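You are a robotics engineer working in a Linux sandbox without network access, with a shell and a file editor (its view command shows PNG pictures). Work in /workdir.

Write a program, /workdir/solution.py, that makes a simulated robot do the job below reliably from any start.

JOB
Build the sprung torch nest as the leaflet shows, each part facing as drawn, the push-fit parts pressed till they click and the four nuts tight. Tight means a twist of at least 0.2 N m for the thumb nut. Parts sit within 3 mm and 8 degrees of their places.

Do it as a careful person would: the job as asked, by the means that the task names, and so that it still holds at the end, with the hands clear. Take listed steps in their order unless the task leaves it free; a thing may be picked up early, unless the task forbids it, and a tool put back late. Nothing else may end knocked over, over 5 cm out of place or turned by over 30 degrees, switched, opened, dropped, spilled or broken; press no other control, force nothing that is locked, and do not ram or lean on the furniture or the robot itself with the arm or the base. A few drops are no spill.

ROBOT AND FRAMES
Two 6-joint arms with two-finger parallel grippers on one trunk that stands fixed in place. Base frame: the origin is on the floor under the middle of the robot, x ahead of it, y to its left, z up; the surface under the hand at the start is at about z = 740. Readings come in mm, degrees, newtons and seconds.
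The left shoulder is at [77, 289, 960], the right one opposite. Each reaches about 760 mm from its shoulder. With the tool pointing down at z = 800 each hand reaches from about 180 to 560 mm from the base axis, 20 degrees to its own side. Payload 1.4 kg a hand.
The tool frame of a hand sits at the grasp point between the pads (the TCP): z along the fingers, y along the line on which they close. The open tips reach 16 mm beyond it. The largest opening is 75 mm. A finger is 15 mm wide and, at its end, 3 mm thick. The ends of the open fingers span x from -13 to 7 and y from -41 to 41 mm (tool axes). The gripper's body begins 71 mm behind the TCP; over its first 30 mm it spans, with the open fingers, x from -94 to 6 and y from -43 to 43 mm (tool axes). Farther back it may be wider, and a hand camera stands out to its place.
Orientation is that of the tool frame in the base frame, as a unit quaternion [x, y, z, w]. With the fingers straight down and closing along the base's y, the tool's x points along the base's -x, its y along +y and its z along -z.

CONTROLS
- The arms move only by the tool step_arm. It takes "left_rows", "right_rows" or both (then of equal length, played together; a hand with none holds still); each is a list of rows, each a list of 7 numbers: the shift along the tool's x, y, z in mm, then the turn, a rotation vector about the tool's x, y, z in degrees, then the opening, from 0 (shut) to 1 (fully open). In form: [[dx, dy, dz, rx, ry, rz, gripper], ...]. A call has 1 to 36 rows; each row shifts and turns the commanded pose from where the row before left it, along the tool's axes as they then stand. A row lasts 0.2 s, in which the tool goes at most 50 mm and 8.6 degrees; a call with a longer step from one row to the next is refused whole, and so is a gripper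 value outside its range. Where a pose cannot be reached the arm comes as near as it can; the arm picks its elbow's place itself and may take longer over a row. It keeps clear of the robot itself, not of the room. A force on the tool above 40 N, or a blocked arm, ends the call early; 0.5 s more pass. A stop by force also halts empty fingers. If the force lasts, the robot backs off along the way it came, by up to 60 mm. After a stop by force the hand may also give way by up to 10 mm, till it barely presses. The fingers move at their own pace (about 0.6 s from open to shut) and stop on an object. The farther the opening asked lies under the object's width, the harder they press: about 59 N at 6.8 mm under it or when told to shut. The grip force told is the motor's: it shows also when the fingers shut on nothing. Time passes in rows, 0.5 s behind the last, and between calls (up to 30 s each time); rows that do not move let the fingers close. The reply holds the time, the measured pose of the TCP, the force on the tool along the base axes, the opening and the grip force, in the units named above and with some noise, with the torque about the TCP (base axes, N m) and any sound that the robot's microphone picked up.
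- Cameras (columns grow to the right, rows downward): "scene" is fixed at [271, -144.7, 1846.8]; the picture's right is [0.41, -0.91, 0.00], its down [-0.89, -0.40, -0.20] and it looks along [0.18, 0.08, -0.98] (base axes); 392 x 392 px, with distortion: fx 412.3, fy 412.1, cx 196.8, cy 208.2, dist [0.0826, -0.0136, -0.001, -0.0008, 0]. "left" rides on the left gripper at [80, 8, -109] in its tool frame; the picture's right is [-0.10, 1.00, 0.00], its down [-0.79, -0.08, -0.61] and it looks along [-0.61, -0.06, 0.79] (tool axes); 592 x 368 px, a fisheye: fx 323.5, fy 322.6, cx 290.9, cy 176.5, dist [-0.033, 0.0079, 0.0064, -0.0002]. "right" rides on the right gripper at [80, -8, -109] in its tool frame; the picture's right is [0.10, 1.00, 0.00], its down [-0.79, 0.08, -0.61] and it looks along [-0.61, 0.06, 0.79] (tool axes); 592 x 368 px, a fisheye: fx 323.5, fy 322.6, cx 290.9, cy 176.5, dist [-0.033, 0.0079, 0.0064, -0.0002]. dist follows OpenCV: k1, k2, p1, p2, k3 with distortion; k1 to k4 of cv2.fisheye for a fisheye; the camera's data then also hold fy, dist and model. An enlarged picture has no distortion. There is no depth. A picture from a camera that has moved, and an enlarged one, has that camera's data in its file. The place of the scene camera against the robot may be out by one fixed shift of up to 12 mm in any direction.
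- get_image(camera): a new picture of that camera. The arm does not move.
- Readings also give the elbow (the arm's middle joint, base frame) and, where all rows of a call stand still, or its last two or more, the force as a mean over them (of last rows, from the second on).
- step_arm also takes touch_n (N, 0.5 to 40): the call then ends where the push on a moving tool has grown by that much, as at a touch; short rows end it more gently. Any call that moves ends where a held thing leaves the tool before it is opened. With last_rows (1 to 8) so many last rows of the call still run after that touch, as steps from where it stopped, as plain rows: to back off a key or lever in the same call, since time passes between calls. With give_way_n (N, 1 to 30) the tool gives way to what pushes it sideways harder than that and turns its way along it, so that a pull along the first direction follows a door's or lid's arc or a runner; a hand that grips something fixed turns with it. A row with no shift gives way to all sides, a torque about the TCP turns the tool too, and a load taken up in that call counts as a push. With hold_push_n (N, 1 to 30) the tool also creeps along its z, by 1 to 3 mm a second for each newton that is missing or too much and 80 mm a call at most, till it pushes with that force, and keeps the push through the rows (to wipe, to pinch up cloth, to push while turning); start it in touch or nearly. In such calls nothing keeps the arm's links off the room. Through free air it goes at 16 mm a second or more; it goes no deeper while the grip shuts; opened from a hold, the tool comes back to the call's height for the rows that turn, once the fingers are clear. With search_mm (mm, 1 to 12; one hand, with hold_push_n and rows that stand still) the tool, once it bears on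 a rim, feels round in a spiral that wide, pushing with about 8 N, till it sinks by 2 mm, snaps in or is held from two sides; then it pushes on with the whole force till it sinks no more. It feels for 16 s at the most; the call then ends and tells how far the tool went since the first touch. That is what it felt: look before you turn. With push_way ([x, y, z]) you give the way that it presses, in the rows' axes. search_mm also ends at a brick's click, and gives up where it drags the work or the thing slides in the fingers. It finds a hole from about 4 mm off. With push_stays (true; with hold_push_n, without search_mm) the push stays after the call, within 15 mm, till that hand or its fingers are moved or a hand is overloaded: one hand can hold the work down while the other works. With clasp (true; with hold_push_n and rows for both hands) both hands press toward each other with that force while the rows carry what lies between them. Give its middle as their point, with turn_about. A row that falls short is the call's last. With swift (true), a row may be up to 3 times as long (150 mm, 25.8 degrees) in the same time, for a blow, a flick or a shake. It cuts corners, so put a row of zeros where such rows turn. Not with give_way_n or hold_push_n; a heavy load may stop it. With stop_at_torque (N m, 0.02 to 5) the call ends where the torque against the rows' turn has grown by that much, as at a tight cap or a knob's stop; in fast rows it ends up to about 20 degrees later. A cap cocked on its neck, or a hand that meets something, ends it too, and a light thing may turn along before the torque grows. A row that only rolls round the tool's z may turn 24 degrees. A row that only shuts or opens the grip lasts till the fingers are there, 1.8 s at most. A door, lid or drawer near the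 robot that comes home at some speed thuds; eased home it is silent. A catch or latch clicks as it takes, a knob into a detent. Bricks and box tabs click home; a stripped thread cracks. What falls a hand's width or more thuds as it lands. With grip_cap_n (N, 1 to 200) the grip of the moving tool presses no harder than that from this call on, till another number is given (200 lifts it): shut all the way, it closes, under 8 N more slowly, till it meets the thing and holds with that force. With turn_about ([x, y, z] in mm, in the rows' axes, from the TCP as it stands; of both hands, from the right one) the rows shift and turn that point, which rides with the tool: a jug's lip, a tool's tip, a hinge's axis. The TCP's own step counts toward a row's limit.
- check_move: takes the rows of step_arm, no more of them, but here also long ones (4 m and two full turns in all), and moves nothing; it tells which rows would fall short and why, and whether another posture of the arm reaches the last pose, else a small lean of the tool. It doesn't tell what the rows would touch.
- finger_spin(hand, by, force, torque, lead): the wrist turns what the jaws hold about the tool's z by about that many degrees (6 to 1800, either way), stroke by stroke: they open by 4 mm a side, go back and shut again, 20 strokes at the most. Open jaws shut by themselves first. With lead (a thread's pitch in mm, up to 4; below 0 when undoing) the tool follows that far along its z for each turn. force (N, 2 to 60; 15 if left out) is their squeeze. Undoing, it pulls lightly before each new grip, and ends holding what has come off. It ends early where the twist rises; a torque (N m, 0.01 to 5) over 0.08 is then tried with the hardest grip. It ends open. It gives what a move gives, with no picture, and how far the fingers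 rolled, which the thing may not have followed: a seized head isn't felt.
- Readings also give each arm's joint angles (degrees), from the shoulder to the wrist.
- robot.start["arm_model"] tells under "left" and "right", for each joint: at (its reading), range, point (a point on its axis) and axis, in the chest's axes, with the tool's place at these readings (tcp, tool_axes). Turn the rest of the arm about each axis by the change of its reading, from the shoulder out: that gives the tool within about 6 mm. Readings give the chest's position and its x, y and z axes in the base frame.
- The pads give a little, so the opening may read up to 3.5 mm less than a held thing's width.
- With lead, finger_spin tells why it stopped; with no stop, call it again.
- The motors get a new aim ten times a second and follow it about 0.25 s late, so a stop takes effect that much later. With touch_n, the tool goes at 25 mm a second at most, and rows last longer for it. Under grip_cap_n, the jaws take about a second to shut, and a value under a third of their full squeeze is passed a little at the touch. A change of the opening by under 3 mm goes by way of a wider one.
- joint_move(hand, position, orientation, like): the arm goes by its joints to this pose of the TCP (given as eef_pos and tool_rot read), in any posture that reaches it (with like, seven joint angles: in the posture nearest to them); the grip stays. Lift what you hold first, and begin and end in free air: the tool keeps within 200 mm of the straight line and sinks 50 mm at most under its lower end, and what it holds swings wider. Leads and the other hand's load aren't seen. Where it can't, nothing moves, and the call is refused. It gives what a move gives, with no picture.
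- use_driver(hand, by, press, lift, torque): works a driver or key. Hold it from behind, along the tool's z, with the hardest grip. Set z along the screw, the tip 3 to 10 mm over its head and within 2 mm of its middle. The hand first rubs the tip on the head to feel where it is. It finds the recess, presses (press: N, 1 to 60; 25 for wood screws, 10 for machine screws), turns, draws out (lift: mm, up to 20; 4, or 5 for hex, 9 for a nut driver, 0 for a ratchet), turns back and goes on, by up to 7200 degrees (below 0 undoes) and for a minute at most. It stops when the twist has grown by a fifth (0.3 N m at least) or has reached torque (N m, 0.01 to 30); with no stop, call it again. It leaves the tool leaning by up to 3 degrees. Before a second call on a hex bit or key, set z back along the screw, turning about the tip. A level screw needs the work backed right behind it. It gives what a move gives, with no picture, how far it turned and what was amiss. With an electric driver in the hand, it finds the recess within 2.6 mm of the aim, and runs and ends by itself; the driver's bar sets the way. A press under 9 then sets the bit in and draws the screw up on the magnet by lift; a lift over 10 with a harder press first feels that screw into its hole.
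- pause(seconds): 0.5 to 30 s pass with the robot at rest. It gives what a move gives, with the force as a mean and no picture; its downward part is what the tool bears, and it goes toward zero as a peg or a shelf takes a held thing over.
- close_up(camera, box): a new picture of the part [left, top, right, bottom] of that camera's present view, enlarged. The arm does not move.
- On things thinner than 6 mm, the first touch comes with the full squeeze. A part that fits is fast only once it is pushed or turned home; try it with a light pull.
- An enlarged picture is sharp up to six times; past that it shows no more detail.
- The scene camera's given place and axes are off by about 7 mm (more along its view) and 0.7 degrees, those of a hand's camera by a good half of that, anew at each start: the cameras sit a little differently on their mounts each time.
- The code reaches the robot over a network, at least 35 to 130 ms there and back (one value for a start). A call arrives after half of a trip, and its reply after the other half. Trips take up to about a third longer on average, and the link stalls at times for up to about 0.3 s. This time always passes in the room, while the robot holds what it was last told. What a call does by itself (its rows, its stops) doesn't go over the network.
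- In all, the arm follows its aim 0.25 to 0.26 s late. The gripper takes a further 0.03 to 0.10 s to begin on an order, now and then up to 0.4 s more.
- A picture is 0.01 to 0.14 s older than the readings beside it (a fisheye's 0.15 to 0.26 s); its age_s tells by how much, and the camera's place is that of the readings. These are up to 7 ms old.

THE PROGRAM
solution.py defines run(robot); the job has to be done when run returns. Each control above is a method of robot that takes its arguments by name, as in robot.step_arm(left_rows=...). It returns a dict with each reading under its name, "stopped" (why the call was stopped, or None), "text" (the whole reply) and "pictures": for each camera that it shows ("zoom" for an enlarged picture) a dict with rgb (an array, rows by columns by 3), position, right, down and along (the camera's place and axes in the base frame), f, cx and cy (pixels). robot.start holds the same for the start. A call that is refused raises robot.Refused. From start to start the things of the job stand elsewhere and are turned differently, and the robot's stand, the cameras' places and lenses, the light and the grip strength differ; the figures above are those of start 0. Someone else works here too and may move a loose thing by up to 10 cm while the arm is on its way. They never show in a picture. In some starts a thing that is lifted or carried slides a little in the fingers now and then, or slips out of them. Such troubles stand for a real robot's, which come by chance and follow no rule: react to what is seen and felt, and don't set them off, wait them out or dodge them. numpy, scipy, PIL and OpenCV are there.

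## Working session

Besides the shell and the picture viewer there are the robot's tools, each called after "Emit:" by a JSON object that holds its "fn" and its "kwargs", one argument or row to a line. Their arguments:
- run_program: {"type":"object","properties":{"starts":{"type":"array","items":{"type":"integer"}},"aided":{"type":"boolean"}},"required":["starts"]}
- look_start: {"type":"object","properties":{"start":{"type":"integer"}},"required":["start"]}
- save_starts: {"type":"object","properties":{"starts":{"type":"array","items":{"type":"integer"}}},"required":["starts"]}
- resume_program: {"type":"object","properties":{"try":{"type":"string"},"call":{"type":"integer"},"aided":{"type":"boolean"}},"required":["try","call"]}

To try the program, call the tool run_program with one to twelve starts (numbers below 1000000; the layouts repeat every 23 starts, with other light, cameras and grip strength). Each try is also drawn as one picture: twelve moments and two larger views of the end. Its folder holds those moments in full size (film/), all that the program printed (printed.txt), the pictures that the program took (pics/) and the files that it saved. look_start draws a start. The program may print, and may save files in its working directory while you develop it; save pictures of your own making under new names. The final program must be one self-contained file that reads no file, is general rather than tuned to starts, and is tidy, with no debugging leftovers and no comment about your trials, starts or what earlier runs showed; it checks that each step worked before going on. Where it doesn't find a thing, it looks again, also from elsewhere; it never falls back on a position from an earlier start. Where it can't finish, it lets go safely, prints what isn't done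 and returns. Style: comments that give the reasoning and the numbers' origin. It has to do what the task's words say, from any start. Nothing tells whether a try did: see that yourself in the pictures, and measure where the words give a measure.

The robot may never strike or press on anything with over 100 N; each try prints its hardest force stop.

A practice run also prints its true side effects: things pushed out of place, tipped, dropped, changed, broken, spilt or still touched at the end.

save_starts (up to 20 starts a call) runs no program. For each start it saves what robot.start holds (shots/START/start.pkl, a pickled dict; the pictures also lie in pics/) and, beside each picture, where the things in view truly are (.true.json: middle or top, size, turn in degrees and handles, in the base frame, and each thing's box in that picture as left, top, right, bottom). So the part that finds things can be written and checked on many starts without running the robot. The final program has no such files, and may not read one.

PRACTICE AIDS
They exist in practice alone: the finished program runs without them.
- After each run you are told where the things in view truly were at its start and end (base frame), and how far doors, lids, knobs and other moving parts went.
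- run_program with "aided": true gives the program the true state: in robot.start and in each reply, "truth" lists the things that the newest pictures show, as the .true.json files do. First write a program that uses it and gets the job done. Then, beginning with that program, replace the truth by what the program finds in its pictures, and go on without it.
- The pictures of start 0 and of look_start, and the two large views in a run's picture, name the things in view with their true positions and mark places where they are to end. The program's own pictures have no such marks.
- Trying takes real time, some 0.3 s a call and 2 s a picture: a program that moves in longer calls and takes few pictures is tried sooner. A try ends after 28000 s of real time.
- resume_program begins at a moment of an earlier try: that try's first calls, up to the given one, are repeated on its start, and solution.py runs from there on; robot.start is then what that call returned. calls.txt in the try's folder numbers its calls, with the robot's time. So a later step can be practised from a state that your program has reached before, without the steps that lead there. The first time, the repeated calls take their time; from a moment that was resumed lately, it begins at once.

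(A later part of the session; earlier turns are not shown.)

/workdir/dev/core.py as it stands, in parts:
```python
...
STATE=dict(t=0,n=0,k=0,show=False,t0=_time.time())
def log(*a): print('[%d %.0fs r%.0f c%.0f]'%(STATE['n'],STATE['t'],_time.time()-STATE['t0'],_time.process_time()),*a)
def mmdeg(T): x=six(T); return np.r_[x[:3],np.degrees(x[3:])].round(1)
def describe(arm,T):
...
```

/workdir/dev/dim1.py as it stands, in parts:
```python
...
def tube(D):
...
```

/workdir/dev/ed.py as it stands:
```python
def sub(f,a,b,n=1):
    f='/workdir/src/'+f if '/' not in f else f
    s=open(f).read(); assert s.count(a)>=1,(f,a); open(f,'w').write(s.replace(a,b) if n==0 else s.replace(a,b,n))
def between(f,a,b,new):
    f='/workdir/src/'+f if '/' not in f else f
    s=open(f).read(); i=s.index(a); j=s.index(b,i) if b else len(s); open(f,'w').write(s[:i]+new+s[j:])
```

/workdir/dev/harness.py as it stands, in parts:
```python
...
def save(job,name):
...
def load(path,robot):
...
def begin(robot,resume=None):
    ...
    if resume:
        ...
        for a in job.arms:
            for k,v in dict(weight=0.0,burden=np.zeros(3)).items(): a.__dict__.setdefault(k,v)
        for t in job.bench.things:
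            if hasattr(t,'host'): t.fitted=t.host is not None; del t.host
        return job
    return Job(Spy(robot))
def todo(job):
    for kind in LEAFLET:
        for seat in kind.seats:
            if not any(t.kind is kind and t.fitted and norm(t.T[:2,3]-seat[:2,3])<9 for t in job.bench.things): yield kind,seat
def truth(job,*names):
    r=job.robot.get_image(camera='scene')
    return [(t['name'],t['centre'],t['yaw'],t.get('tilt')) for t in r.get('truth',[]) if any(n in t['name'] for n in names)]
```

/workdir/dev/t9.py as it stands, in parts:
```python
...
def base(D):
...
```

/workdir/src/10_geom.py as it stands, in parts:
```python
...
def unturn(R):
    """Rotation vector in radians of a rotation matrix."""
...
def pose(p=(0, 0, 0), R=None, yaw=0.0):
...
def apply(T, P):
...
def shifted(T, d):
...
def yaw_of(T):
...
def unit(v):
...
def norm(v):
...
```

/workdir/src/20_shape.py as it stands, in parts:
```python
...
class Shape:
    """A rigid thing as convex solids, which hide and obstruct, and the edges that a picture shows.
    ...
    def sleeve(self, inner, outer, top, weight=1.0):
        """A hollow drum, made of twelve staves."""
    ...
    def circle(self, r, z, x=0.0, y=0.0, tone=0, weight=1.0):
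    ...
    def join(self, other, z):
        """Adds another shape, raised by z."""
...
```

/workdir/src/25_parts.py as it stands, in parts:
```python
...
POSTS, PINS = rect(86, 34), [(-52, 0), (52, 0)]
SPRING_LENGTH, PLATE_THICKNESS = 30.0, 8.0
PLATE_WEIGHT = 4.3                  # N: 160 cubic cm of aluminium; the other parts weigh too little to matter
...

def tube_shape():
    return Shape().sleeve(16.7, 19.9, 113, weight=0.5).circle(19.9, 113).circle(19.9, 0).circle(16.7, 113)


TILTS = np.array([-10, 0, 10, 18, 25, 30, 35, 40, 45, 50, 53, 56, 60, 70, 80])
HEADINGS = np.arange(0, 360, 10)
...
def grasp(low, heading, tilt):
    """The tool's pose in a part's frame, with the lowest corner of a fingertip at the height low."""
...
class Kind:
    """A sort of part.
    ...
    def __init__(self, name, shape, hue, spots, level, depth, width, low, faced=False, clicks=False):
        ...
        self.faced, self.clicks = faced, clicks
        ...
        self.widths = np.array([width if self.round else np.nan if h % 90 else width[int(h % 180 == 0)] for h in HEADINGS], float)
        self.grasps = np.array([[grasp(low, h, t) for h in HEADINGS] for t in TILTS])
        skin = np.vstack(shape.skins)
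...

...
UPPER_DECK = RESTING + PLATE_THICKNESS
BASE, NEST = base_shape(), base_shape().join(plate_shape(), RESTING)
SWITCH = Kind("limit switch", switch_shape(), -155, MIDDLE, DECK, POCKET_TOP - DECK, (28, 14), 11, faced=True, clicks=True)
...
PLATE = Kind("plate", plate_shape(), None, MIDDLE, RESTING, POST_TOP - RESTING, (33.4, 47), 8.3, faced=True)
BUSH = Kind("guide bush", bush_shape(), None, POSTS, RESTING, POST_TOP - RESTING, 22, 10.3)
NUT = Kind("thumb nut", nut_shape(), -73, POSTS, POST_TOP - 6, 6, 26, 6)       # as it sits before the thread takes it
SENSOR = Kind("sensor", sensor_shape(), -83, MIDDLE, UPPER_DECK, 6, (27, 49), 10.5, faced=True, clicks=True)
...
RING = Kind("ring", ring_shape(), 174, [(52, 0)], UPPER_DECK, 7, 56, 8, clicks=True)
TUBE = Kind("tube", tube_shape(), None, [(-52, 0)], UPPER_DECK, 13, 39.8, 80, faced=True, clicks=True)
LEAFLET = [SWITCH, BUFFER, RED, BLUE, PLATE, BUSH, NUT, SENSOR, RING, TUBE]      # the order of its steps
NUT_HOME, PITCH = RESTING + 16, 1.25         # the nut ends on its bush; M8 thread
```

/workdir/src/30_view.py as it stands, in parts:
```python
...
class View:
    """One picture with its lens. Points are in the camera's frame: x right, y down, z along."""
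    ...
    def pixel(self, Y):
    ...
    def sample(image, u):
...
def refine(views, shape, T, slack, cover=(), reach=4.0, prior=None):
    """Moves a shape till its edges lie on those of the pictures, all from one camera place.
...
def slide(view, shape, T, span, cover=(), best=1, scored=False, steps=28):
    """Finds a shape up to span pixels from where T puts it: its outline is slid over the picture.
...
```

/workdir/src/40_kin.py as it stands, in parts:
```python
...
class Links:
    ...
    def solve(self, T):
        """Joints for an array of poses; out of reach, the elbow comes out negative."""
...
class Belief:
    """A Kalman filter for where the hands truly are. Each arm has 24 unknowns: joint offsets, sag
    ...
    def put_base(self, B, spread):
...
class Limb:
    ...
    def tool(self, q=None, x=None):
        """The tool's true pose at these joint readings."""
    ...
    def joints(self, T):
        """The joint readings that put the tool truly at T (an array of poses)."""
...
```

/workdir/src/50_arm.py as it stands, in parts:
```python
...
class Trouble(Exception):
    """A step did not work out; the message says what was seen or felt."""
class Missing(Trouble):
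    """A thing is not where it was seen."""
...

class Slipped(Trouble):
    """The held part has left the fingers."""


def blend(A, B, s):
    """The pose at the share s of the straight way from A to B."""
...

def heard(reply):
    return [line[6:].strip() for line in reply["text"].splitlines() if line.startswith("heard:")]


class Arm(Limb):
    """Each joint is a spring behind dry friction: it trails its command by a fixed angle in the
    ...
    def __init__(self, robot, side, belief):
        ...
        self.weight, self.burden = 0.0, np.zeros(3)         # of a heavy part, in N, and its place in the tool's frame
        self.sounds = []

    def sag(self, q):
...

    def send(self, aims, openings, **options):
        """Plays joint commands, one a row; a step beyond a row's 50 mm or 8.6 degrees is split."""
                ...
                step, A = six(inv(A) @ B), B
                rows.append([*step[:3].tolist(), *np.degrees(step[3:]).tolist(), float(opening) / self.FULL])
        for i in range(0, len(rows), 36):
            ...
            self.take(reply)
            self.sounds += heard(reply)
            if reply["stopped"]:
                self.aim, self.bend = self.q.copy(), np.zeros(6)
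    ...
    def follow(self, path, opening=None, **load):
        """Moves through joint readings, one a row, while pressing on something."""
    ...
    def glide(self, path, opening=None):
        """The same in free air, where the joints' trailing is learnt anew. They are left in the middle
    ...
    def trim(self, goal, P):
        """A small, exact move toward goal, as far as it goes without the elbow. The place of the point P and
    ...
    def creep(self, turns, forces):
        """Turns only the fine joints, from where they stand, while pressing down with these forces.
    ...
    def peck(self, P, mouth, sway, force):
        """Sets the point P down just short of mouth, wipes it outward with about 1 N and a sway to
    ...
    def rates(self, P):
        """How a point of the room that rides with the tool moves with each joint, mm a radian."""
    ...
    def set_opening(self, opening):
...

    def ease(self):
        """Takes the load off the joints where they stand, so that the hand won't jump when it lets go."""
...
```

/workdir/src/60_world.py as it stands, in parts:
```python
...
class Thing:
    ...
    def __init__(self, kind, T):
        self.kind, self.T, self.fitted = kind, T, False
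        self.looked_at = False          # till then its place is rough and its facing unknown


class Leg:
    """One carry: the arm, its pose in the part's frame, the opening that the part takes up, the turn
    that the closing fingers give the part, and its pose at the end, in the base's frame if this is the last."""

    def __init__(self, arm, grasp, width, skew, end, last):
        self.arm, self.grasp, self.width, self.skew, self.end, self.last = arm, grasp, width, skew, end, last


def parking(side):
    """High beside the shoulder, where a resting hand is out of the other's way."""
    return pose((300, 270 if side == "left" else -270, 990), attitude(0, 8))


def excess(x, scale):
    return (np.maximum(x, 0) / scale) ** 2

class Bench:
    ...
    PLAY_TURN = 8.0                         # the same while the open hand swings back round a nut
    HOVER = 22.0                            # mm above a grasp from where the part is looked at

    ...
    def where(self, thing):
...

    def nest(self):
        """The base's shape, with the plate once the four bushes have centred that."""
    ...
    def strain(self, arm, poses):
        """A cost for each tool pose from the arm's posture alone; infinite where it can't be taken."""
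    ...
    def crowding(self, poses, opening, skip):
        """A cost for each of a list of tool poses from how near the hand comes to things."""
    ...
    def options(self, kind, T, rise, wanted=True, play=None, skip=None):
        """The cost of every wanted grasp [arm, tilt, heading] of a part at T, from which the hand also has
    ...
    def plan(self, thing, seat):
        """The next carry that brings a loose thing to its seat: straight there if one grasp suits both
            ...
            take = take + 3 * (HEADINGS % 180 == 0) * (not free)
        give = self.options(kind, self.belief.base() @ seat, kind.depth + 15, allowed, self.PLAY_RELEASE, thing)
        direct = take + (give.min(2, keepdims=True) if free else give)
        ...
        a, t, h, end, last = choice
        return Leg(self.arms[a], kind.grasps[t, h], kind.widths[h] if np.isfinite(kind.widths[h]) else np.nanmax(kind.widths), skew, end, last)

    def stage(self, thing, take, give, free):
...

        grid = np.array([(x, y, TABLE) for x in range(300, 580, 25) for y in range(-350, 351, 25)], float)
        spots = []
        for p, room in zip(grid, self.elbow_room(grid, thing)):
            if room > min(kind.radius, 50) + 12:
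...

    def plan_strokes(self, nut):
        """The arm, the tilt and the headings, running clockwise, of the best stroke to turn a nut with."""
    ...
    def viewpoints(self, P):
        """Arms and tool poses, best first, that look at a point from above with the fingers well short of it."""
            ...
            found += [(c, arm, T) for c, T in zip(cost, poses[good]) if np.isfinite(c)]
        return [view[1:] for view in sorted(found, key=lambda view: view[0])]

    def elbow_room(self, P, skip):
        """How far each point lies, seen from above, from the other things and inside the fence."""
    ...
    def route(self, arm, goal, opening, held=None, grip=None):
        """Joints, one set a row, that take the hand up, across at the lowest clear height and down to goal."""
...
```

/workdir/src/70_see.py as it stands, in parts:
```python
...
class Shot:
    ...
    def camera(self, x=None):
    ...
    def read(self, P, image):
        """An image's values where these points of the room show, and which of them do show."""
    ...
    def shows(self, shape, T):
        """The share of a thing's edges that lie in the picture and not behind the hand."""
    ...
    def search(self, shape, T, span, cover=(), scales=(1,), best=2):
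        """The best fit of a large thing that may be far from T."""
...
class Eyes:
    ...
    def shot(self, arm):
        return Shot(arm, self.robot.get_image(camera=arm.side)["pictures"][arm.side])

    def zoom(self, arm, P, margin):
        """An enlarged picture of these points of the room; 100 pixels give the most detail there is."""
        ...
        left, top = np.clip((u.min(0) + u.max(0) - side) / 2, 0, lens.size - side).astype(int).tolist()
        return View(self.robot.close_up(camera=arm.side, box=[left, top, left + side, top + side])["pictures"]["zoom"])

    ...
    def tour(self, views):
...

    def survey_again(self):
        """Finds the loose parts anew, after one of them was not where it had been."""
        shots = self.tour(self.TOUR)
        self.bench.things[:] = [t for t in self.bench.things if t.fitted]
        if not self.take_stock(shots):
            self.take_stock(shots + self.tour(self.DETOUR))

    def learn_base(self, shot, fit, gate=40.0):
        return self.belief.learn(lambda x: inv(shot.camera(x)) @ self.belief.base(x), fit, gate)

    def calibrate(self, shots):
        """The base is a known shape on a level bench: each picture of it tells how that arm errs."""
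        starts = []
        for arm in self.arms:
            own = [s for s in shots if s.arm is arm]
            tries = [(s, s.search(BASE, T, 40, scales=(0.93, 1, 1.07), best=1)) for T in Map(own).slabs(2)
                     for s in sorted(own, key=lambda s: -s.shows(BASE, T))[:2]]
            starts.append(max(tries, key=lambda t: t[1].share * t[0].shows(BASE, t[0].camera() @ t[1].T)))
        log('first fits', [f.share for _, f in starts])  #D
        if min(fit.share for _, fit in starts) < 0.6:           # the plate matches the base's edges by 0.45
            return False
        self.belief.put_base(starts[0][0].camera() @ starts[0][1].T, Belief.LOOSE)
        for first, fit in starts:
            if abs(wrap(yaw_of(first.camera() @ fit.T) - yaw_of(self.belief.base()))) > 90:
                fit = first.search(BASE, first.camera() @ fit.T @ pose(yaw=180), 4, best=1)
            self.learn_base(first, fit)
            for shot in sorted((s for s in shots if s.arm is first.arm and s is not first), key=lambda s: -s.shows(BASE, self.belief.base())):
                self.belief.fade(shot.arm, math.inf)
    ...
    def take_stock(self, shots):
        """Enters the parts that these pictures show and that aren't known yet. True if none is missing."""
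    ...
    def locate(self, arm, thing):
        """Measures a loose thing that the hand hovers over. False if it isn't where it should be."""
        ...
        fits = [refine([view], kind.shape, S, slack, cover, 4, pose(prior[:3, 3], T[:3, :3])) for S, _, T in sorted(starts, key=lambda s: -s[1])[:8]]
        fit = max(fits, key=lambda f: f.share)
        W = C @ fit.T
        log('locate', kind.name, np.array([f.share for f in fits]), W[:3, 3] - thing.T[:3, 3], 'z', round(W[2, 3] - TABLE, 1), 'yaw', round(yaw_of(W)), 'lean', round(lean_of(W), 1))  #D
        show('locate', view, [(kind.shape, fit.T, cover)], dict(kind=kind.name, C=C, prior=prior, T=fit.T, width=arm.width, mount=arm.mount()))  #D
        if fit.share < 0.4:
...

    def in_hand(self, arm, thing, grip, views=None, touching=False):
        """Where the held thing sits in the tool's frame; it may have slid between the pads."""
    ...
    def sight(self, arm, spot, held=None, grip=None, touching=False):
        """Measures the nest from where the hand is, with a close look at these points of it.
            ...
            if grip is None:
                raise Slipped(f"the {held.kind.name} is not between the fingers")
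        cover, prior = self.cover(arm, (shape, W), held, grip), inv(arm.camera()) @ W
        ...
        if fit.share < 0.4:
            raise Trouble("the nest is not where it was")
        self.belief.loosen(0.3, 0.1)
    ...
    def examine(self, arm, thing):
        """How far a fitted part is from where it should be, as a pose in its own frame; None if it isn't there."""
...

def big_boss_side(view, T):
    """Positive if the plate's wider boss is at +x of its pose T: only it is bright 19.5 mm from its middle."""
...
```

```bash
cd /workdir; cp -r src src_bak2; cd dev; cat > e.py <<'E'
from ed import *
between('25_parts.py','def tube_shape','TILTS =','''def tube_shape():
    return Shape().sleeve(17.25, 20.5, TUBE_TOP).circle(20.5, TUBE_TOP).circle(20.5, 0).circle(17.25, TUBE_TOP)


''')
sub('25_parts.py','SPRING_LENGTH, PLATE_THICKNESS = 30.0, 8.0','SPRING_LENGTH, PLATE_THICKNESS, TUBE_TOP = 30.0, 8.0, 114.3')
sub('25_parts.py','[[grasp(low, h, t) for h in HEADINGS] for t in TILTS]','[[grasp(z, h, t) for h in HEADINGS] for t, z in np.broadcast(TILTS, low)]')
between('25_parts.py','TUBE = Kind','LEAFLET =','''# Held at half height, the tube's foot shows in the picture; a hand that lies flatter holds it higher, or its camera would meet the bench.
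TUBE = Kind("tube", tube_shape(), None, [(-52, 0)], UPPER_DECK, 13, 41, np.where(TILTS <= 53, 52, 80), faced=True, clicks=True)
''')
sub('60_world.py','''        give = self.options(kind, self.belief.base() @ seat, kind.depth + 15, allowed, self.PLAY_RELEASE, thing)''',
'''        give = self.options(kind, self.belief.base() @ seat, kind.depth + 15, allowed & (TILTS[:, None] < 60), self.PLAY_RELEASE, thing)''')
sub('60_world.py','''        self.looked_at = False          # till then its place is rough and its facing unknown
''','''        self.looked_at = False          # till then its place is rough and its facing unknown
        self.retaken = self.tight = False
''')
sub('60_world.py','''    def nest(self):''','''    def seated(self, kind, seat):
        return next((t for t in self.things if t.kind is kind and t.fitted and norm(t.T[:2, 3] - seat[:2, 3]) < 9), None)

    def nest(self):''')
sub('60_world.py','''        grid = np.array([(x, y, TABLE) for x in range(300, 580, 25) for y in range(-350, 351, 25)], float)
        spots = []
        for p, room in zip(grid, self.elbow_room(grid, thing)):''','''        spots = []
        for p, room in zip(self.SPOTS, self.elbow_room(self.SPOTS, thing)):''')
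sub('60_world.py','''    HOVER = 22.0 ''','''    SPOTS = np.array([(x, y, TABLE) for x in range(300, 580, 25) for y in range(-350, 351, 25)], float)
    HOVER = 22.0 ''')
sub('60_world.py','''    def plan_strokes''','''    def refuge(self, arm, thing, grip):
        """A free spot where the arm can set down the thing that it holds so."""
        ends = np.array([pose(p, yaw=yaw) for p in self.SPOTS[self.elbow_room(self.SPOTS, thing) > thing.kind.radius + 12] for yaw in HEADINGS])
        if len(ends):
            tools = ends @ inv(grip)
            cost = self.strain(arm, tools) + np.linalg.norm(tools[:, :3, 3] - arm.tool()[:3, 3], axis=1) / 300
            good = np.argsort(cost)[:150]
            cost = cost[good] + self.crowding(tools[good], arm.width + 2 * self.PLAY_OPEN, thing)
            if np.isfinite(cost.min()):
                return ends[good[cost.argmin()]]
        raise Trouble(f"there is no room to put down the {thing.kind.name}")

    def plan_strokes''')
sub('60_world.py','''        return [view[1:] for view in sorted(found, key=lambda view: view[0])]''','''        views = []
        for _, arm, T in sorted(found, key=lambda view: view[0]):
            if all(norm(T[:3, 3] - other[:3, 3]) > 70 for _, other in views):
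                views.append((arm, T))
        return views''')
sub('50_arm.py','''def heard(reply):
    return [line[6:].strip() for line in reply["text"].splitlines() if line.startswith("heard:")]


''','')
sub('50_arm.py','''            self.sounds += heard(reply)
''','''            self.listen(reply)
''')
sub('50_arm.py','''        self.sounds = []
''','''        self.clicked = False
''')
sub('50_arm.py','''    def send(self''','''    def listen(self, reply):
        """A push fit snaps as it goes home, and pops if it comes out again."""
        for line in reply["text"].splitlines():
            if line.startswith("heard:"):
                log('  ' + line)  #D
                self.clicked = ("snap" in line or "click" in line or self.clicked) and not line.endswith("pop")
        return reply

    def send(self''')
sub('70_see.py','self.robot.get_image(camera=arm.side)["pictures"]','arm.listen(self.robot.get_image(camera=arm.side))["pictures"]')
sub('70_see.py','return View(self.robot.close_up(camera=arm.side, box=[left, top, left + side, top + side])["pictures"]["zoom"])','return View(arm.listen(self.robot.close_up(camera=arm.side, box=[left, top, left + side, top + side]))["pictures"]["zoom"])')
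between('70_see.py','    def survey_again','    def learn_base','''    def survey_again(self):
        """Finds the nest and the loose parts anew, after something was not where it had been."""
        shots = self.tour(self.TOUR)
        if not self.find_nest(shots):
            raise Trouble("the nest is not to be seen")
        self.bench.things[:] = [t for t in self.bench.things if t.fitted]
        if not self.take_stock(shots):
            self.take_stock(shots + self.tour(self.DETOUR))

    def find_nest(self, shots):
        """Looks for the nest where it was, then up to 110 mm round about. False if it isn't there."""
        shape, W = self.bench.nest(), self.belief.base()
        shots = sorted(shots, key=lambda s: -s.shows(shape, W))[:2]
        for moves in [(0, 0, 0)], itertools.product((-75, 0, 75), (-75, 0, 75), (-15, 0, 15)):
            fits = []
            for x, y, yaw in moves:
                B = W @ pose((x, y, 0), yaw=yaw)
                cover = [(t.kind.shape, B @ t.T) for t in self.bench.things if t.fitted and not (t.kind is PLATE and shape is NEST)]
                fits += [(shot, shot.search(shape, B, 45, cover, best=1)) for shot in shots]
            shot, fit = max(fits, key=lambda f: f[1].share * f[0].shows(shape, f[0].camera() @ f[1].T))
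            log('nest', round(fit.share, 2), mmdeg(inv(W) @ shot.camera() @ fit.T))  #D
            if fit.share > 0.55:
                self.belief.put_base(shot.camera() @ fit.T, (5, 5, 0.03))
                return True
        return False

''')
between('70_see.py','        fit = max(fits, key=lambda f: f.share)\n        W = C @ fit.T\n        log(\'locate','        W = C @ fit.T\n        log(\'locate','''        fit = max(fits, key=lambda f: f.share)
        if kind in (SWITCH, SENSOR):    # their cases look alike from both ends; the roller or the connector decides
            fit = max(fit, refine([view], kind.shape, fit.T @ pose(yaw=180), slack, cover, 2), key=lambda f: f.share)
''')
sub('70_see.py','''    def in_hand(self''','''    def inspect(self, tube):
        """Measures the tube from above, where its slot shows whichever way it faces. False if it isn't found."""
        kind, votes, rim = tube.kind, np.zeros(360), np.vstack(tube.kind.shape.skins)[1::2]
        for arm, T in self.bench.viewpoints(tube.T[:3, 3] + UP * 0.55 * TUBE_TOP)[:4]:
            self.go(arm, T, arm.FULL)
            tube.looked_at = False
            if self.locate(arm, tube):
                view, prior = self.zoom(arm, apply(tube.T, rim), 10), inv(arm.camera()) @ tube.T
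                fits = [refine([view], kind.shape, S, [5, 5, 5, 1, 1, 0.1], (), 1.5) for S in [prior] + slide(view, kind.shape, prior, 24, (), 2)]
                votes += np.roll(notches(view, max(fits, key=lambda f: f.share).T), round(yaw_of(tube.T)))
                best = votes.argmax()
                rival = np.roll(votes, -best)[12:-12].max()
                log('slot', best, round(votes[best], 1), round(rival, 1))  #D
                if votes[best] > 4 + 2.5 * rival:
                    tube.T = pose(tube.T[:3, 3], yaw=best)
                    return True
        return False

    def in_hand(self''')
between('70_see.py','def big_boss_side',None,open('/workdir/src/70_see.py').read().split('def big_boss_side')[1].join(['def big_boss_side',''])+'''

def notches(view, T):
    """For each whole degree of the tube's turn from its pose T, how well the rim shows the slot there:
    the rim's even colour breaks off and comes back 35 degrees on."""
    a = np.radians(np.arange(360))
    rim = np.mean([View.sample(view.tint, view.pixel(apply(T, np.c_[r * np.sin(a), -r * np.cos(a), np.full(360, TUBE_TOP)])))
                   for r in (18.4, 18.9, 19.4)], 0)
    step = np.linalg.norm(np.roll(rim, -2, 0) - np.roll(rim, 2, 0), axis=1)
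    return np.sqrt(np.roll(step, 17) * np.roll(step, -17))
''')
E
python3 e.py; cat > t23.py <<'E'
from data import *
for s,views,T,cover,C in pickle.load(open('/tmp/tube.pkl','rb')):
    T=T@pose(yaw=-yaw_of(C@T)); T[:3,3]*=1.024; view=views[1]
    fits = [refine([view], TUBE.shape, S, [5, 5, 5, 1, 1, 0.1], (), 1.5) for S in [T] + slide(view, TUBE.shape, T, 24, (), 2)]
    f=max(fits,key=lambda f:f.share); v=notches(view,f.T); b=v.argmax(); print(s,'%.2f'%f.share,b,'%.1f %.1f'%(v[b],np.roll(v,-b)[12:-12].max()),'z %.1f'%(C@f.T)[2,3],end=' | ')
print(np.vstack(TUBE.shape.skins)[1::2][:3])
E
python3 t23.py
```

```text
0 0.88 183 42.1 9.5 z 740.3 | 0 0.95 182 71.4 10.2 z 739.3 | 0 0.87 182 42.0 6.1 z 740.8 | 1 0.86 28 43.3 8.5 z 740.5 | 1 0.87 28 32.7 7.4 z 740.7 | 1 0.82 29 18.6 10.6 z 740.5 | 2 0.93 345 53.6 8.6 z 738.9 | 2 0.89 345 50.2 11.3 z 738.5 | 2 0.91 344 57.7 10.3 z 739.4 | 3 0.95 58 52.8 13.1 z 739.3 | 3 0.89 58 20.0 4.6 z 739.8 | 3 0.91 58 40.4 9.3 z 740.1 | 4 0.77 45 24.9 6.4 z 739.7 | 4 0.75 44 39.2 6.9 z 738.9 | 4 0.90 44 52.4 7.4 z 739.0 | 6 0.91 76 38.2 6.8 z 738.6 | 6 0.91 76 50.8 8.0 z 740.0 | 6 0.65 70 9.9 7.6 z 742.3 | 7 0.78 85 27.9 10.0 z 739.2 | 7 0.91 85 73.9 10.7 z 740.7 | 7 0.91 85 123.5 11.9 z 739.7 | 9 0.79 112 12.3 5.4 z 738.0 | 9 0.90 111 45.9 6.8 z 738.8 | 9 0.90 111 12.9 4.8 z 740.2 | [[18.05 -0.18 19.05]
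 [18.05 -0.18 57.15]
 [18.05 -0.18 95.25]]
```

```bash
cd /workdir/dev; cat > e.py <<'E'
from ed import *
sub('25_parts.py','sleeve(17.25, 20.5, TUBE_TOP)','sleeve(17.25, 20.5, TUBE_TOP, weight=0.5)')
sub('70_see.py','''        kind, votes, rim = tube.kind, np.zeros(360), np.vstack(tube.kind.shape.skins)[1::2]
''','''        kind, votes, edges = tube.kind, np.zeros(360), tube.kind.shape.edges[:, :3]
''')
sub('70_see.py','apply(tube.T, rim), 10)','apply(tube.T, edges[edges[:, 2] > 100]), 10)')
E
python3 e.py; cat > ../src/80_work.py <<'E'
# ---------------------------------------------------------------- picking and fitting

class Fitting:
    """Brings the part in the hand onto its seat. The fits have about half a millimetre of play, less than
    any one move of these arms is good for, so the hand looks, feels for the mouth and looks again."""

    def __init__(self, job, leg):
        self.job, self.arm, self.end, self.kind = job, leg.arm, leg.end, job.held.kind

    def tool_at(self, height):
        return self.job.belief.base() @ shifted(self.end, UP * height) @ inv(self.job.grip)

    def point(self):
        return (self.arm.tool() @ self.job.grip)[:3, 3]

    def offset(self):
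        return inv(self.end) @ inv(self.job.belief.base()) @ self.arm.tool() @ self.job.grip

    def miss(self):
        """How far the part is aside from the mouth, clear above it, and askew."""
        off = self.offset()
        return norm(off[:2, 3]), off[2, 3] - self.kind.depth, math.degrees(norm(unturn(off)))

    def look(self, touching=True):
        job, depth = self.job, self.kind.depth
        _, job.grip = job.eyes.sight(self.arm, apply(self.end, [(0, 0, depth), (0, 0, max(0, depth - 20))]), job.held, job.grip, touching)
        log('  seen', mmdeg(self.offset()), 'clear', round(self.miss()[1], 1), ['snap'] * self.arm.clicked)  #D
        return self.miss()

    def rests(self, clear):
        """The part lies on the mouth, which tells its distance from the camera better than its size does."""
        arm, job = self.arm, self.job
        ray = unit(self.point() - arm.camera()[:3, 3])
        step = (np.clip(clear, -1.0, 0.0) - clear) * ray[2] / (ray[2] ** 2 + 0.1)
        job.grip = inv(arm.tool()) @ shifted(arm.tool() @ job.grip, step * ray)
        log('  rests', round(step, 1))  #D

    def enter(self):
        arm, depth = self.arm, self.kind.depth
        self.job.go(arm, self.tool_at(depth + 12))
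        arm.clicked, last, pecks = False, "hover", 0
        for _ in range(18):
            aside, clear, askew = self.look(last != "hover")
            if last != "hover" and (arm.clicked or aside < 6 and clear < -min(5.5, 0.65 * depth)):
                return
            if last == "peck" and (aside < 1.2 and clear < 2 or aside < 4 and clear < -1.2):    # caught in the chamfer, perhaps
                log('  harder')  #D
                arm.follow(arm.line(shifted(arm.tool(), -UP * min(7, depth + clear)), 1.5), force=-7 * UP)
                last = "push"
                continue
            if last != "hover" and aside < 8 and clear < 7:
                self.rests(clear)
                aside, clear, askew = self.miss()
            if aside > 7 or askew > 2.2 or not -3 < clear < 16:
                if clear < 4:
                    arm.glide(arm.line(shifted(arm.tool(), UP * (7 - clear)), 3))
                arm.glide(arm.line(self.tool_at(depth + 8), 2))
                last = "hover"
            else:
                log('  peck')  #D
                arm.peck(self.point(), (self.tool_at(depth) @ self.job.grip)[:3, 3], (3, 2, 4)[pecks % 3], 4)
                last, pecks = "peck", pecks + 1
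        raise Trouble(f"the {self.kind.name} does not go on")

    def lower(self):
        arm = self.arm
        if not arm.clicked:
            arm.follow(arm.line(self.tool_at(-1), 4 if self.kind.depth > 20 else 2), force=-3 * UP)
            log('  down', mmdeg(self.offset()), arm.reply[arm.side + '_wrist_force'], ['snap'] * arm.clicked)  #D

    def lower_plate(self):
        """The bushes' chamfers take up only 1.5 mm, so the holes are centred on the posts before the plate rests."""
        arm, corners = self.arm, np.c_[POSTS, np.zeros(4)]
        arm.glide(arm.line(self.tool_at(5), 3))
        for _ in range(5):
            self.look()
            worst = np.linalg.norm((apply(self.offset(), corners) - corners)[:, :2], axis=1).max()
            log('  worst %.1f' % worst)  #D
            if worst < 1.1:
                break
            arm.trim(self.tool_at(4), self.point())
        down = np.linalg.solve(arm.rates(self.point())[:, arm.FINE], -UP)
        arm.creep(np.outer(np.linspace(0, self.offset()[2, 3] + 2, 12), down), np.r_[np.zeros(8), np.linspace(0, arm.weight, 4)])

    def press(self, forces):
        arm = self.arm
        for force in forces:
            try:
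                if arm.clicked or not arm.press(self.point(), force):
                    return
            except Stopped:             # the jolt as a part goes home can trip the force limit
                log('  jolt')  #D
            log('  pressed', force, mmdeg(self.offset()), arm.reply[arm.side + '_wrist_force'], ['snap'] * arm.clicked)  #D

    def click(self):
        """Presses till the part clicks. If it doesn't, the fingertips may bear on the socket, so they take hold higher."""
        arm, job = self.arm, self.job
        for again in range(3):
            if again:
                log('  regrip')  #D
                arm.ease()
                part = arm.tool() @ job.grip
                arm.set_opening(arm.width + 1.5 + 2 * Bench.PLAY_RELEASE)
                arm.glide(arm.line(shifted(arm.tool(), UP * 3), 1))
                arm.set_opening(0)
                job.grip = inv(arm.tool()) @ part
            self.press((7, 11, 15, 19, 23))
            if arm.clicked:
                return


class Job:
    # The nut's twist as read in N m. The joints' friction shows as up to 0.23 of it, so 0.5 leaves more than the 0.2 asked.
    # A weak grip slips before that, but not below FIRM.
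    TIGHT, FIRM = 0.5, 0.38

    def __init__(self, robot):
        self.robot, self.belief = robot, Belief()
        self.arms = [Arm(robot, side, self.belief) for side in ("left", "right")]
        self.bench = Bench(self.arms, self.belief)
        self.eyes = Eyes(robot, self.arms, self.bench, self.go)
        self.busy = self.arms[0]            # the arm that moved last
        self.held = self.grip = None        # the thing in that hand, and its pose in the tool's frame

    def go(self, arm, goal, opening=None):
        """Takes one hand to goal over the things on the bench, once the other is out of the way."""
        for other in self.arms:
            if other is not arm and norm(other.tool()[:3, 3] - parking(other.side)[:3, 3]) > 40:
                self.busy = other
                other.glide(self.bench.route(other, parking(other.side), other.opening))
        self.busy, opening = arm, arm.opening if opening is None else opening
        path = self.bench.route(arm, goal, arm.width if self.held else max(opening, arm.width), self.held, self.grip)
        arm.glide(path, opening)

    def approach(self, thing, seat):
        """Looks at a thing from above the grasp that the plan gives, till plan and picture agree."""
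        kind, bench = thing.kind, self.bench
        if kind is TUBE and not self.eyes.inspect(thing):
            raise Missing("the tube or its slot is not to be seen")
        for _ in range(4):
            leg = bench.plan(thing, seat)
            arm, before, known = leg.arm, thing.T, thing.looked_at
            log('leg', kind.name, arm.side, 'last' if leg.last else leg.end[:2, 3], describe(arm, thing.T @ leg.grasp), describe(arm, (self.belief.base() if leg.last else np.eye(4)) @ leg.end @ leg.grasp))  #D
            hover = leg.above(thing, bench.HOVER + (0 if known else 8), 8)
            if arm.miss(hover) > 16:
                self.go(arm, hover, min(arm.FULL, leg.opening + 14))
            # From so near, the tube may have only white walls behind it; it has just been measured anyway.
            if not self.eyes.locate(arm, thing) and kind is not TUBE:
                raise Missing(f"the {kind.name} is not where it was seen")
            if norm(thing.T[:3, 3] - before[:3, 3]) < 10 and (known or not kind.faced):
                break
        return leg

    def pick(self, thing, leg):
        arm, kind, goal = leg.arm, thing.kind, leg.above(thing, 0, 0)
        self.busy = arm
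        arm.glide(arm.line(leg.above(thing, 12, 7), 8), leg.opening)
        arm.glide(arm.line(goal, 3))
        log('  at grasp', mmdeg(inv(goal) @ arm.tool()), (arm.tool() - goal)[:3, 3])  #D
        if arm.miss(goal) > 2.2:
            arm.glide(arm.line(leg.above(thing, 4, 5), 4))
            arm.glide(arm.line(goal, 1.5))
            log('  at grasp', mmdeg(inv(goal) @ arm.tool()), (arm.tool() - goal)[:3, 3])  #D
        if kind is PLATE:               # its socket's wall is only 6 mm high, so the tips go right down beside it
            arm.follow(arm.line(shifted(goal, -3 * UP), 1), force=-2 * UP)
            log('  at grasp', mmdeg(inv(goal) @ arm.tool()), (arm.tool() - goal)[:3, 3])  #D
        arm.grasp(leg.width, kind.name)
        self.held, self.grip = thing, inv(arm.tool()) @ thing.T @ pose(yaw=leg.skew)
        self.grip[1, 3] = inv(leg.grasp)[1, 3]          # the pads have centred it
        if kind is PLATE:
            arm.weight, arm.burden = PLATE_WEIGHT, self.grip[:3, 3]
            arm.ease()

    def release(self, T, fitted=False):
        arm, thing, self.held = self.busy, self.held, None
        thing.fitted, thing.T, arm.weight = fitted, T, 0.0
        arm.ease()
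        arm.set_opening(arm.FULL if thing.kind is TUBE else arm.width + 1.5 + 2 * self.bench.PLAY_RELEASE)

    def put_down(self, end):
        arm, thing = self.busy, self.held
        self.go(arm, shifted(end @ inv(self.grip), UP * 14))
        grip = self.eyes.in_hand(arm, thing, self.grip)
        self.grip = self.grip if grip is None else grip
        arm.follow(arm.line(shifted(end @ inv(self.grip), -UP * 4), 3), force=-(3 + arm.weight) * UP)
        T = arm.tool() @ self.grip
        log('  put down', mmdeg(inv(end) @ T))  #D
        self.release(pose(T[:3, 3], yaw=yaw_of(T)))

    def fit(self, leg, seat):
        arm, thing, kind, fitting = leg.arm, self.held, self.held.kind, Fitting(self, leg)
        fitting.enter()
        if kind is PLATE:
            fitting.lower_plate()
        else:
            fitting.lower()
        if kind.clicks:
            fitting.click()
        elif kind is BUSH:              # it pushes the plate into line as it goes in
            fitting.press((7, 11, 14))
        log('  SEATED', kind.name, mmdeg(fitting.offset()), ['snap'] * arm.clicked)  #D
        self.release(seat.copy(), fitted=True)
        arm.glide(arm.line(shifted(arm.tool(), UP * 14), 7), arm.opening + 8)
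        off = self.eyes.examine(arm, thing)
        if arm.clicked:
            return
        if off is None:
            self.bench.things.remove(thing)
            raise Missing(f"the {kind.name} is not on its seat")
        # A push fit that looks home without a click is taken out and pressed in once more.
        if off[2, 3] > 2.5 or kind.clicks and not thing.retaken:
            thing.T, thing.fitted, thing.retaken = self.bench.where(thing) @ pose(off[:3, 3]), False, True
            raise Trouble(f"the {kind.name} stands {off[2, 3]:.1f} mm above its seat" + kind.clicks * " and has not clicked")

    def screw(self, nut):
        """Runs a nut down and tightens it. Few posts are in reach of an upright hand, so the wrist's own
        spin won't do: the leaning hand swings round the post instead."""
        arm, tilt, headings = self.bench.plan_strokes(nut)
        opening, span, firm = NUT.widths[0] + 2 * self.bench.PLAY_TURN, headings[0] - headings[-1], 0

        def tools():
            return np.array([self.bench.where(nut) @ grasp(3.5, h, tilt) for h in headings])

        def twist():
            lever = (arm.tool() - self.bench.where(nut))[:3, 3] / 1000
            return arm.reply[arm.side + "_moment"][2] + np.cross(lever, arm.reply[arm.side + "_wrist_force"])[2]

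        def measure():
            off = self.eyes.examine(arm, nut)
            if off is None:
                self.bench.things.remove(nut)
                raise Missing("the thumb nut is not on its post")
            nut.T[2, 3] += off[2, 3]

        log('strokes', arm.side, tilt, headings[0], headings[-1])  #D
        self.go(arm, shifted(tools()[0], UP * 16), opening)
        for stroke in range(int(4500 / span)):          # six turns bring it down
            if stroke % 4 == 0:
                measure()
                arm.glide(arm.line(tools()[0], 3))
            arm.grasp(NUT.widths[0], NUT.name)
            # Within a turn of the bush, the twist is read every 15 degrees.
            path, most, near = arm.joints(tools()), 0.0, nut.T[2, 3] < NUT_HOME + 1.3
            for part in np.array_split(path[1:], len(path) // 2 if near else 1):
                arm.follow(part, force=-2 * UP)
                most = max(most, twist())
                log('  twist %.2f' % twist(), stroke, round(nut.T[2, 3], 1), arm.width, arm.reply[arm.side + '_wrist_force'], arm.reply[arm.side + '_moment'])  #D
                if most > self.TIGHT:
                    break
            arm.ease()
            arm.set_opening(opening)
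            nut.T[2, 3] = max(NUT_HOME, nut.T[2, 3] - PITCH * span / 360)
            firm = firm + 1 if most > self.FIRM else 0
            if most > self.TIGHT or firm == 3:
                break
            arm.glide(arm.joints(tools())[-2::-1])
        else:
            raise Trouble("the thumb nut does not come tight")
        arm.glide(arm.line(shifted(arm.tool(), UP * 16), 8))
        measure()
        if nut.T[2, 3] > NUT_HOME + 1.5:
            raise Trouble("the thumb nut is stiff before it meets its bush")
        nut.tight = True

    def install(self, kind, seat):
        """Fits one part, in as many carries as it takes. After any trouble it is taken anew."""
        for _ in range(10):
            thing, loose = self.bench.seated(kind, seat), self.bench.loose(kind)
            try:
                if thing and (thing.tight or kind is not NUT):
                    return
                if thing:
                    self.screw(thing)
                    continue
                if not loose:
                    raise Missing(f"no {kind.name} is to be seen")
                thing = min(loose, key=lambda t: norm((t.T - self.belief.base() @ seat)[:3, 3]))
                leg = self.approach(thing, seat)
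                self.pick(thing, leg)
                if leg.last:
                    self.fit(leg, seat)
                else:
                    self.put_down(leg.end)
            except Trouble as trouble:
                print(f"Trouble with the {kind.name}: {trouble}")
                if STATE.get('strict'): raise  #D
                self.recover(isinstance(trouble, Missing))
        raise Trouble(f"ten tries did not fit the {kind.name}")

    def clear_hand(self):
        """Empties the busy hand without dropping anything, and lifts it. True if it had lost its part."""
        arm, thing = self.busy, self.held
        arm.ease()
        lost = thing is not None and arm.width < 0.6 * np.nanmin(thing.kind.widths)
        if lost:
            self.bench.things.remove(thing)
            self.held, arm.weight = None, 0.0
        elif thing:
            self.put_down(self.bench.refuge(arm, thing, self.grip))
        elif arm.opening == 0:
            arm.set_opening(arm.width + 1.5 + 2 * self.bench.PLAY_RELEASE)
        self.go(arm, parking(arm.side))
        return lost

    def recover(self, search):
        for _ in range(3):
            try:
                if self.clear_hand() or search:
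                    search = True
                    self.eyes.survey_again()
                return
            except Trouble as trouble:
                print(f"Trouble while clearing up: {trouble}")
E
cat > e.py <<'E'
from ed import *
between('60_world.py','class Leg','def parking','''class Leg:
    """One carry: the arm, its pose in the part's frame, the part's width and the opening to approach it with, the turn
    that the closing fingers give the part, and its pose at the end, in the base's frame if this is the last."""

    def __init__(self, arm, grasp, width, play, skew, end, last):
        self.arm, self.grasp, self.width, self.skew, self.end, self.last = arm, grasp, width, skew, end, last
        self.opening = min(arm.FULL, width + 2 * play)

    def above(self, thing, up, back):
        """The tool's pose so far above the grasp, and so far back toward the camera's side."""
        T = thing.T @ pose(yaw=self.skew) @ self.grasp
        return shifted(T, up * UP + back * unit(T[:3, 0] * [1, 1, 0]))


''')
sub('60_world.py','np.nanmax(kind.widths), skew, end, last)','np.nanmax(kind.widths), play, skew, end, last)')
sub('50_arm.py','''    def ease(self):''','''    def grasp(self, width, name):
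        """Shuts the fingers on something so wide; the pads give by about 1.5 mm."""
        self.set_opening(0)
        log('  width', self.width, width)  #D
        if abs(self.width + 1.5 - width) > 3.5:
            raise Missing(f"the fingers closed on {self.width:.0f} mm, not on the {name}")

    def ease(self):''')
sub('50_arm.py','float(opening) / self.FULL]','min(1.0, float(opening) / self.FULL)]')
sub('70_see.py','raise Trouble("the nest is not where it was")','raise Missing("the nest is not where it was")')
sub('50_arm.py','''class Slipped(Trouble):
    """The held part has left the fingers."""


''','')
sub('70_see.py','raise Slipped(f"the {held.kind.name} is not between the fingers")','raise Missing(f"the {held.kind.name} is not as it was between the fingers")')
sub('/workdir/dev/harness.py',"""dict(weight=0.0,burden=np.zeros(3)).items(): a.__dict__.setdefault(k,v)""","""dict(weight=0.0,burden=np.zeros(3),clicked=False).items(): a.__dict__.setdefault(k,v)
        job.__dict__.setdefault('busy',job.arms[1])""")
sub('/workdir/dev/harness.py',"""            if hasattr(t,'host')""","""            t.__dict__.setdefault('retaken',False); t.__dict__.setdefault('tight',False)
            if hasattr(t,'host')""")
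between('/workdir/dev/harness.py','def todo','def truth','''def todo(job):
    for kind in LEAFLET:
        for seat in kind.seats:
            t=job.bench.seated(kind,seat)
            if t is None or kind is NUT and not t.tight: yield kind,seat
''')
E
python3 e.py; python3 t2.py 1 | tail -2; cd ..; cat > solution.py <<'E'
import sys; sys.path.insert(0,'/workdir/dev')
from harness import *
def run(robot):
    job=begin(robot,('031_start1',323)); core.STATE['strict']=True
    for kind in (SENSOR,RING,TUBE):
        try:
            job.install(kind,kind.seats[0]); save(job,kind.name); print(truth(job,'sensor','nest ring','tube','torch','sleeve'))
        except Exception: traceback.print_exc(file=sys.stdout); job.recover(False)
    job.go(job.busy,parking(job.busy.side))
E
```

```text
ring right True (564,-342) h-90 t35 q[ 2 64 43 72 36 91] (611,-129) h-16 t35 q[21 56 47 45 21 30] 0.1s
tube right True (430,-281) h20 t18 q[  3  24 102  34  -4 -18] (514,-103) h4 t18 q[25 46 53 62  7 17] 0.1s
```

Emit:
{"fn": "resume_program", "kwargs": {
  "try": "031_start1",
  "call": 323,
  "aided": true
}}

```text
start 1: the program ran to its end; ended at 768 s after 87 calls; force stops 0; side effects: none; picture: runs/038_start1/film.png
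truly, at the start (base frame, mm): nest base middle [544.0, -113.0, 779.0], turned -91.0 degrees; die spring middle [379.0, 61.0, 755.0], turned -97.0 degrees; die spring middle [646.0, -22.0, 755.0], turned -93.0 degrees; die spring middle [551.0, 169.0, 755.0], turned -172.0 degrees; die spring middle [402.0, -20.0, 755.0], turned 103.0 degrees; nest plate middle [659.0, 138.0, 751.0], turned -91.0 degrees; guide bush middle [391.0, -169.0, 748.0], turned 155.0 degrees; guide bush middle [447.0, -108.0, 748.0], turned -63.0 degrees; guide bush middle [401.0, -347.0, 748.0], turned 88.0 degrees; guide bush middle [447.0, -319.0, 748.0], turned -106.0 degrees; limit switch middle [457.0, 220.0, 755.0], turned 74.0 degrees; stop buffer middle [448.0, 123.0, 753.0], turned 162.0 degrees; stop buffer middle [455.0, 31.0, 753.0], turned 102.0 degrees; thumb nut middle [652.0, -421.0, 747.0], turned 158.0 degrees; thumb nut middle [291.0, -274.0, 747.0], turned -134.0 degrees; thumb nut middle [459.0, -259.0, 747.0], turned 179.0 degrees
truly, at the end (base frame, mm): nest base middle [543.0, -113.0, 779.0], turned -91.0 degrees; die spring middle [511.0, -26.0, 773.0], turned -117.0 degrees; die spring middle [579.0, -27.0, 773.0], turned 177.0 degrees; die spring middle [509.0, -198.0, 773.0], turned 72.0 degrees; nest plate middle [544.0, -112.0, 798.0], turned -91.0 degrees; guide bush middle [508.0, -198.0, 796.0], turned 144.0 degrees; guide bush middle [511.0, -26.0, 796.0], turned -65.0 degrees; guide bush middle [579.0, -27.0, 796.0], turned 136.0 degrees; guide bush middle [576.0, -199.0, 796.0], turned -96.0 degrees; stop buffer middle [543.0, -165.0, 771.0], turned 131.0 degrees; thumb nut middle [652.0, -421.0, 747.0], turned 158.0 degrees; thumb nut middle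 [291.0, -274.0, 747.0], turned -134.0 degrees; thumb nut middle [459.0, -259.0, 747.0], turned 179.0 degrees; thumb nut middle [527.0, -302.0, 747.0], turned 109.0 degrees; sensor unit middle [539.0, -112.0, 805.0], turned -91.0 degrees; nest ring middle [543.0, -164.0, 805.0], turned -17.0 degrees
```

```bash
cd /workdir; python3 dev/lg.py 038_start1; tail -22 runs/038_start1/out.txt | cut -c1-200
```

```text
0 0s sensor right last (583,-390) h-20 t35 (538,-111) h9 t35 | L0.83
325 589s sensor right [400. -75.] (581,-394) h-46 t50 (392,-81) h10 t50 | L0.76 put down [ 2.5  3.  -1.   0.2 -0.5  0.3]
335 611s sensor right last (403,-75) h100 t25 (541,-110) h-1 t25 | L0.78 (-0.2,-2.3,c10.9,1°) peck heard: snap (-0.1,0.2,c-5.2,1°)♪snap SEATED E0.69/z0.7
[('sensor unit', [539.0, -113.0, 805.0], -90.0, 0)]
353 644s ring right last (654,-252) h-0 t35 (543,-169) h79 t35 | L0.95 (0.0,1.4,c10.3,1°) peck heard: snap (-0.2,0.1,c-6.7,0°)♪snap SEATED E0.75/z0.1
[('sensor unit', [539.0, -113.0, 805.0], -90.0, 0)] L0.80 slot 28 39.5 6.5
374 684s tube right [400. -50.] (759,-433) h-32 t70 (389,-46) h-20 t70 | L0.98 put down [ 1.   3.6 -2.6 -0.4  0.5  0.2] L0.84 slot 40 66.2 17.0
388 716s tube right last (403,-53) h130 t30 (541,-59) h-1 t30 | L0.80 h0.86/3.2 (1.1,-2.2,c14.1,1°) peck heard: snap (-0.1,-1.6,c-10.9,2°)♪snap SEATED E0.64/z-1.2
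[('sensor unit', [539.0, -112.0, 805.0], -91.0, 0), ('nest ring', [543.0, -164.0, 805.0], -17.0, 0)]
[387 716s r257 c20] locate tube [0.84 0.43 0.38] [ 1.08 -2.53  2.86] z 0.3 yaw 40 lean 0.7
[388 716s r260 c20] slot 40 66.2 17.0
[388 716s r260 c20] leg tube right last (403,-53) h130 t30 q[  29   46   66   77  -29 -102] (541,-59) h-1 t30 q[28 50 47 58 14 26]
[391 727s r274 c21] locate tube [0.8] [ 3.3   1.76 -1.85] z -1.6 yaw 40 lean 0.3
[393 731s r279 c21]   at grasp [ 1.6  2.4  4.2 -0.5 -0.1  0.5] [-2.33 -0.97 -4.45]
[395 735s r284 c21]   at grasp [ 0.6  0.4  0.9 -0.1 -0.1  0.1] [-0.26 -0.3  -1.03]
[396 737s r286 c21]   width 40.9 41.0
[399 745s r305 c22] in hand tube 0.86 [ 0.5  0.4  3.1 -0.  -0.4  0. ]
[399 745s r305 c22] sight 0.55 [ 0.8 -0.4  0.2 -0.4  0.  -0.4]
[399 745s r305 c22]   surprise 6 [ 0.  -0.2 -0.  -0.1 -0.  -0. ]
[399 745s r305 c22]   seen [ 1.1 -2.2 27.1 -0.4 -0.6  0.2] clear 14.1 []
[399 745s r305 c22]   peck
[401 755s r335 c22]   heard: snap
[403 755s r340 c23] in hand tube 0.85 [-0.   0.   0.   0.1  0.   0. ]
[403 755s r340 c23] sight 0.83 [-0.5 -1.7  0.  -0.3  0.1 -0. ]
[403 755s r340 c23]   surprise 4 [-0.  -0.2  0.  -0.1  0.  -0. ]
[403 755s r340 c23]   seen [-0.1 -1.6  2.1 -1.5 -1.3  0.3] clear -10.9 ['snap']
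[403 755s r340 c23]   SEATED tube [-0.1 -1.6  2.1 -1.5 -1.3  0.3] ['snap']
[408 761s r364 c24] sight 0.73 [ 0.3  1.7  0.   0.3 -0.  -0.4]
[408 761s r364 c24]   surprise 7 [ 0.   0.1 -0.   0.1 -0.  -0.1]
[408 761s r365 c26] examine tube 0.64 [ 0.  -1.  -1.2  0.1  0.1 -0. ]
[('sensor unit', [539.0, -112.0, 805.0], -91.0, 0), ('nest ring', [543.0, -164.0, 805.0], -17.0, 0)]
```

```bash
cd /workdir/runs/038_start1; python3 ../../dev/mont.py ../../v/a.png 3 0.85 dbg/0391_locate.jpg dbg/0399_hand.jpg dbg/0403_hand.jpg dbg/0403_sightz.jpg dbg/0408_examine.jpg film/$(ls film | tail -1); ls film
```

```text
00_583s.png
01_617s.png
02_617s.png
03_645s.png
04_679s.png
05_679s.png
06_716s.png
07_716s.png
08_755s.png
09_763s.png
10_763s.png
11_768s.png
```

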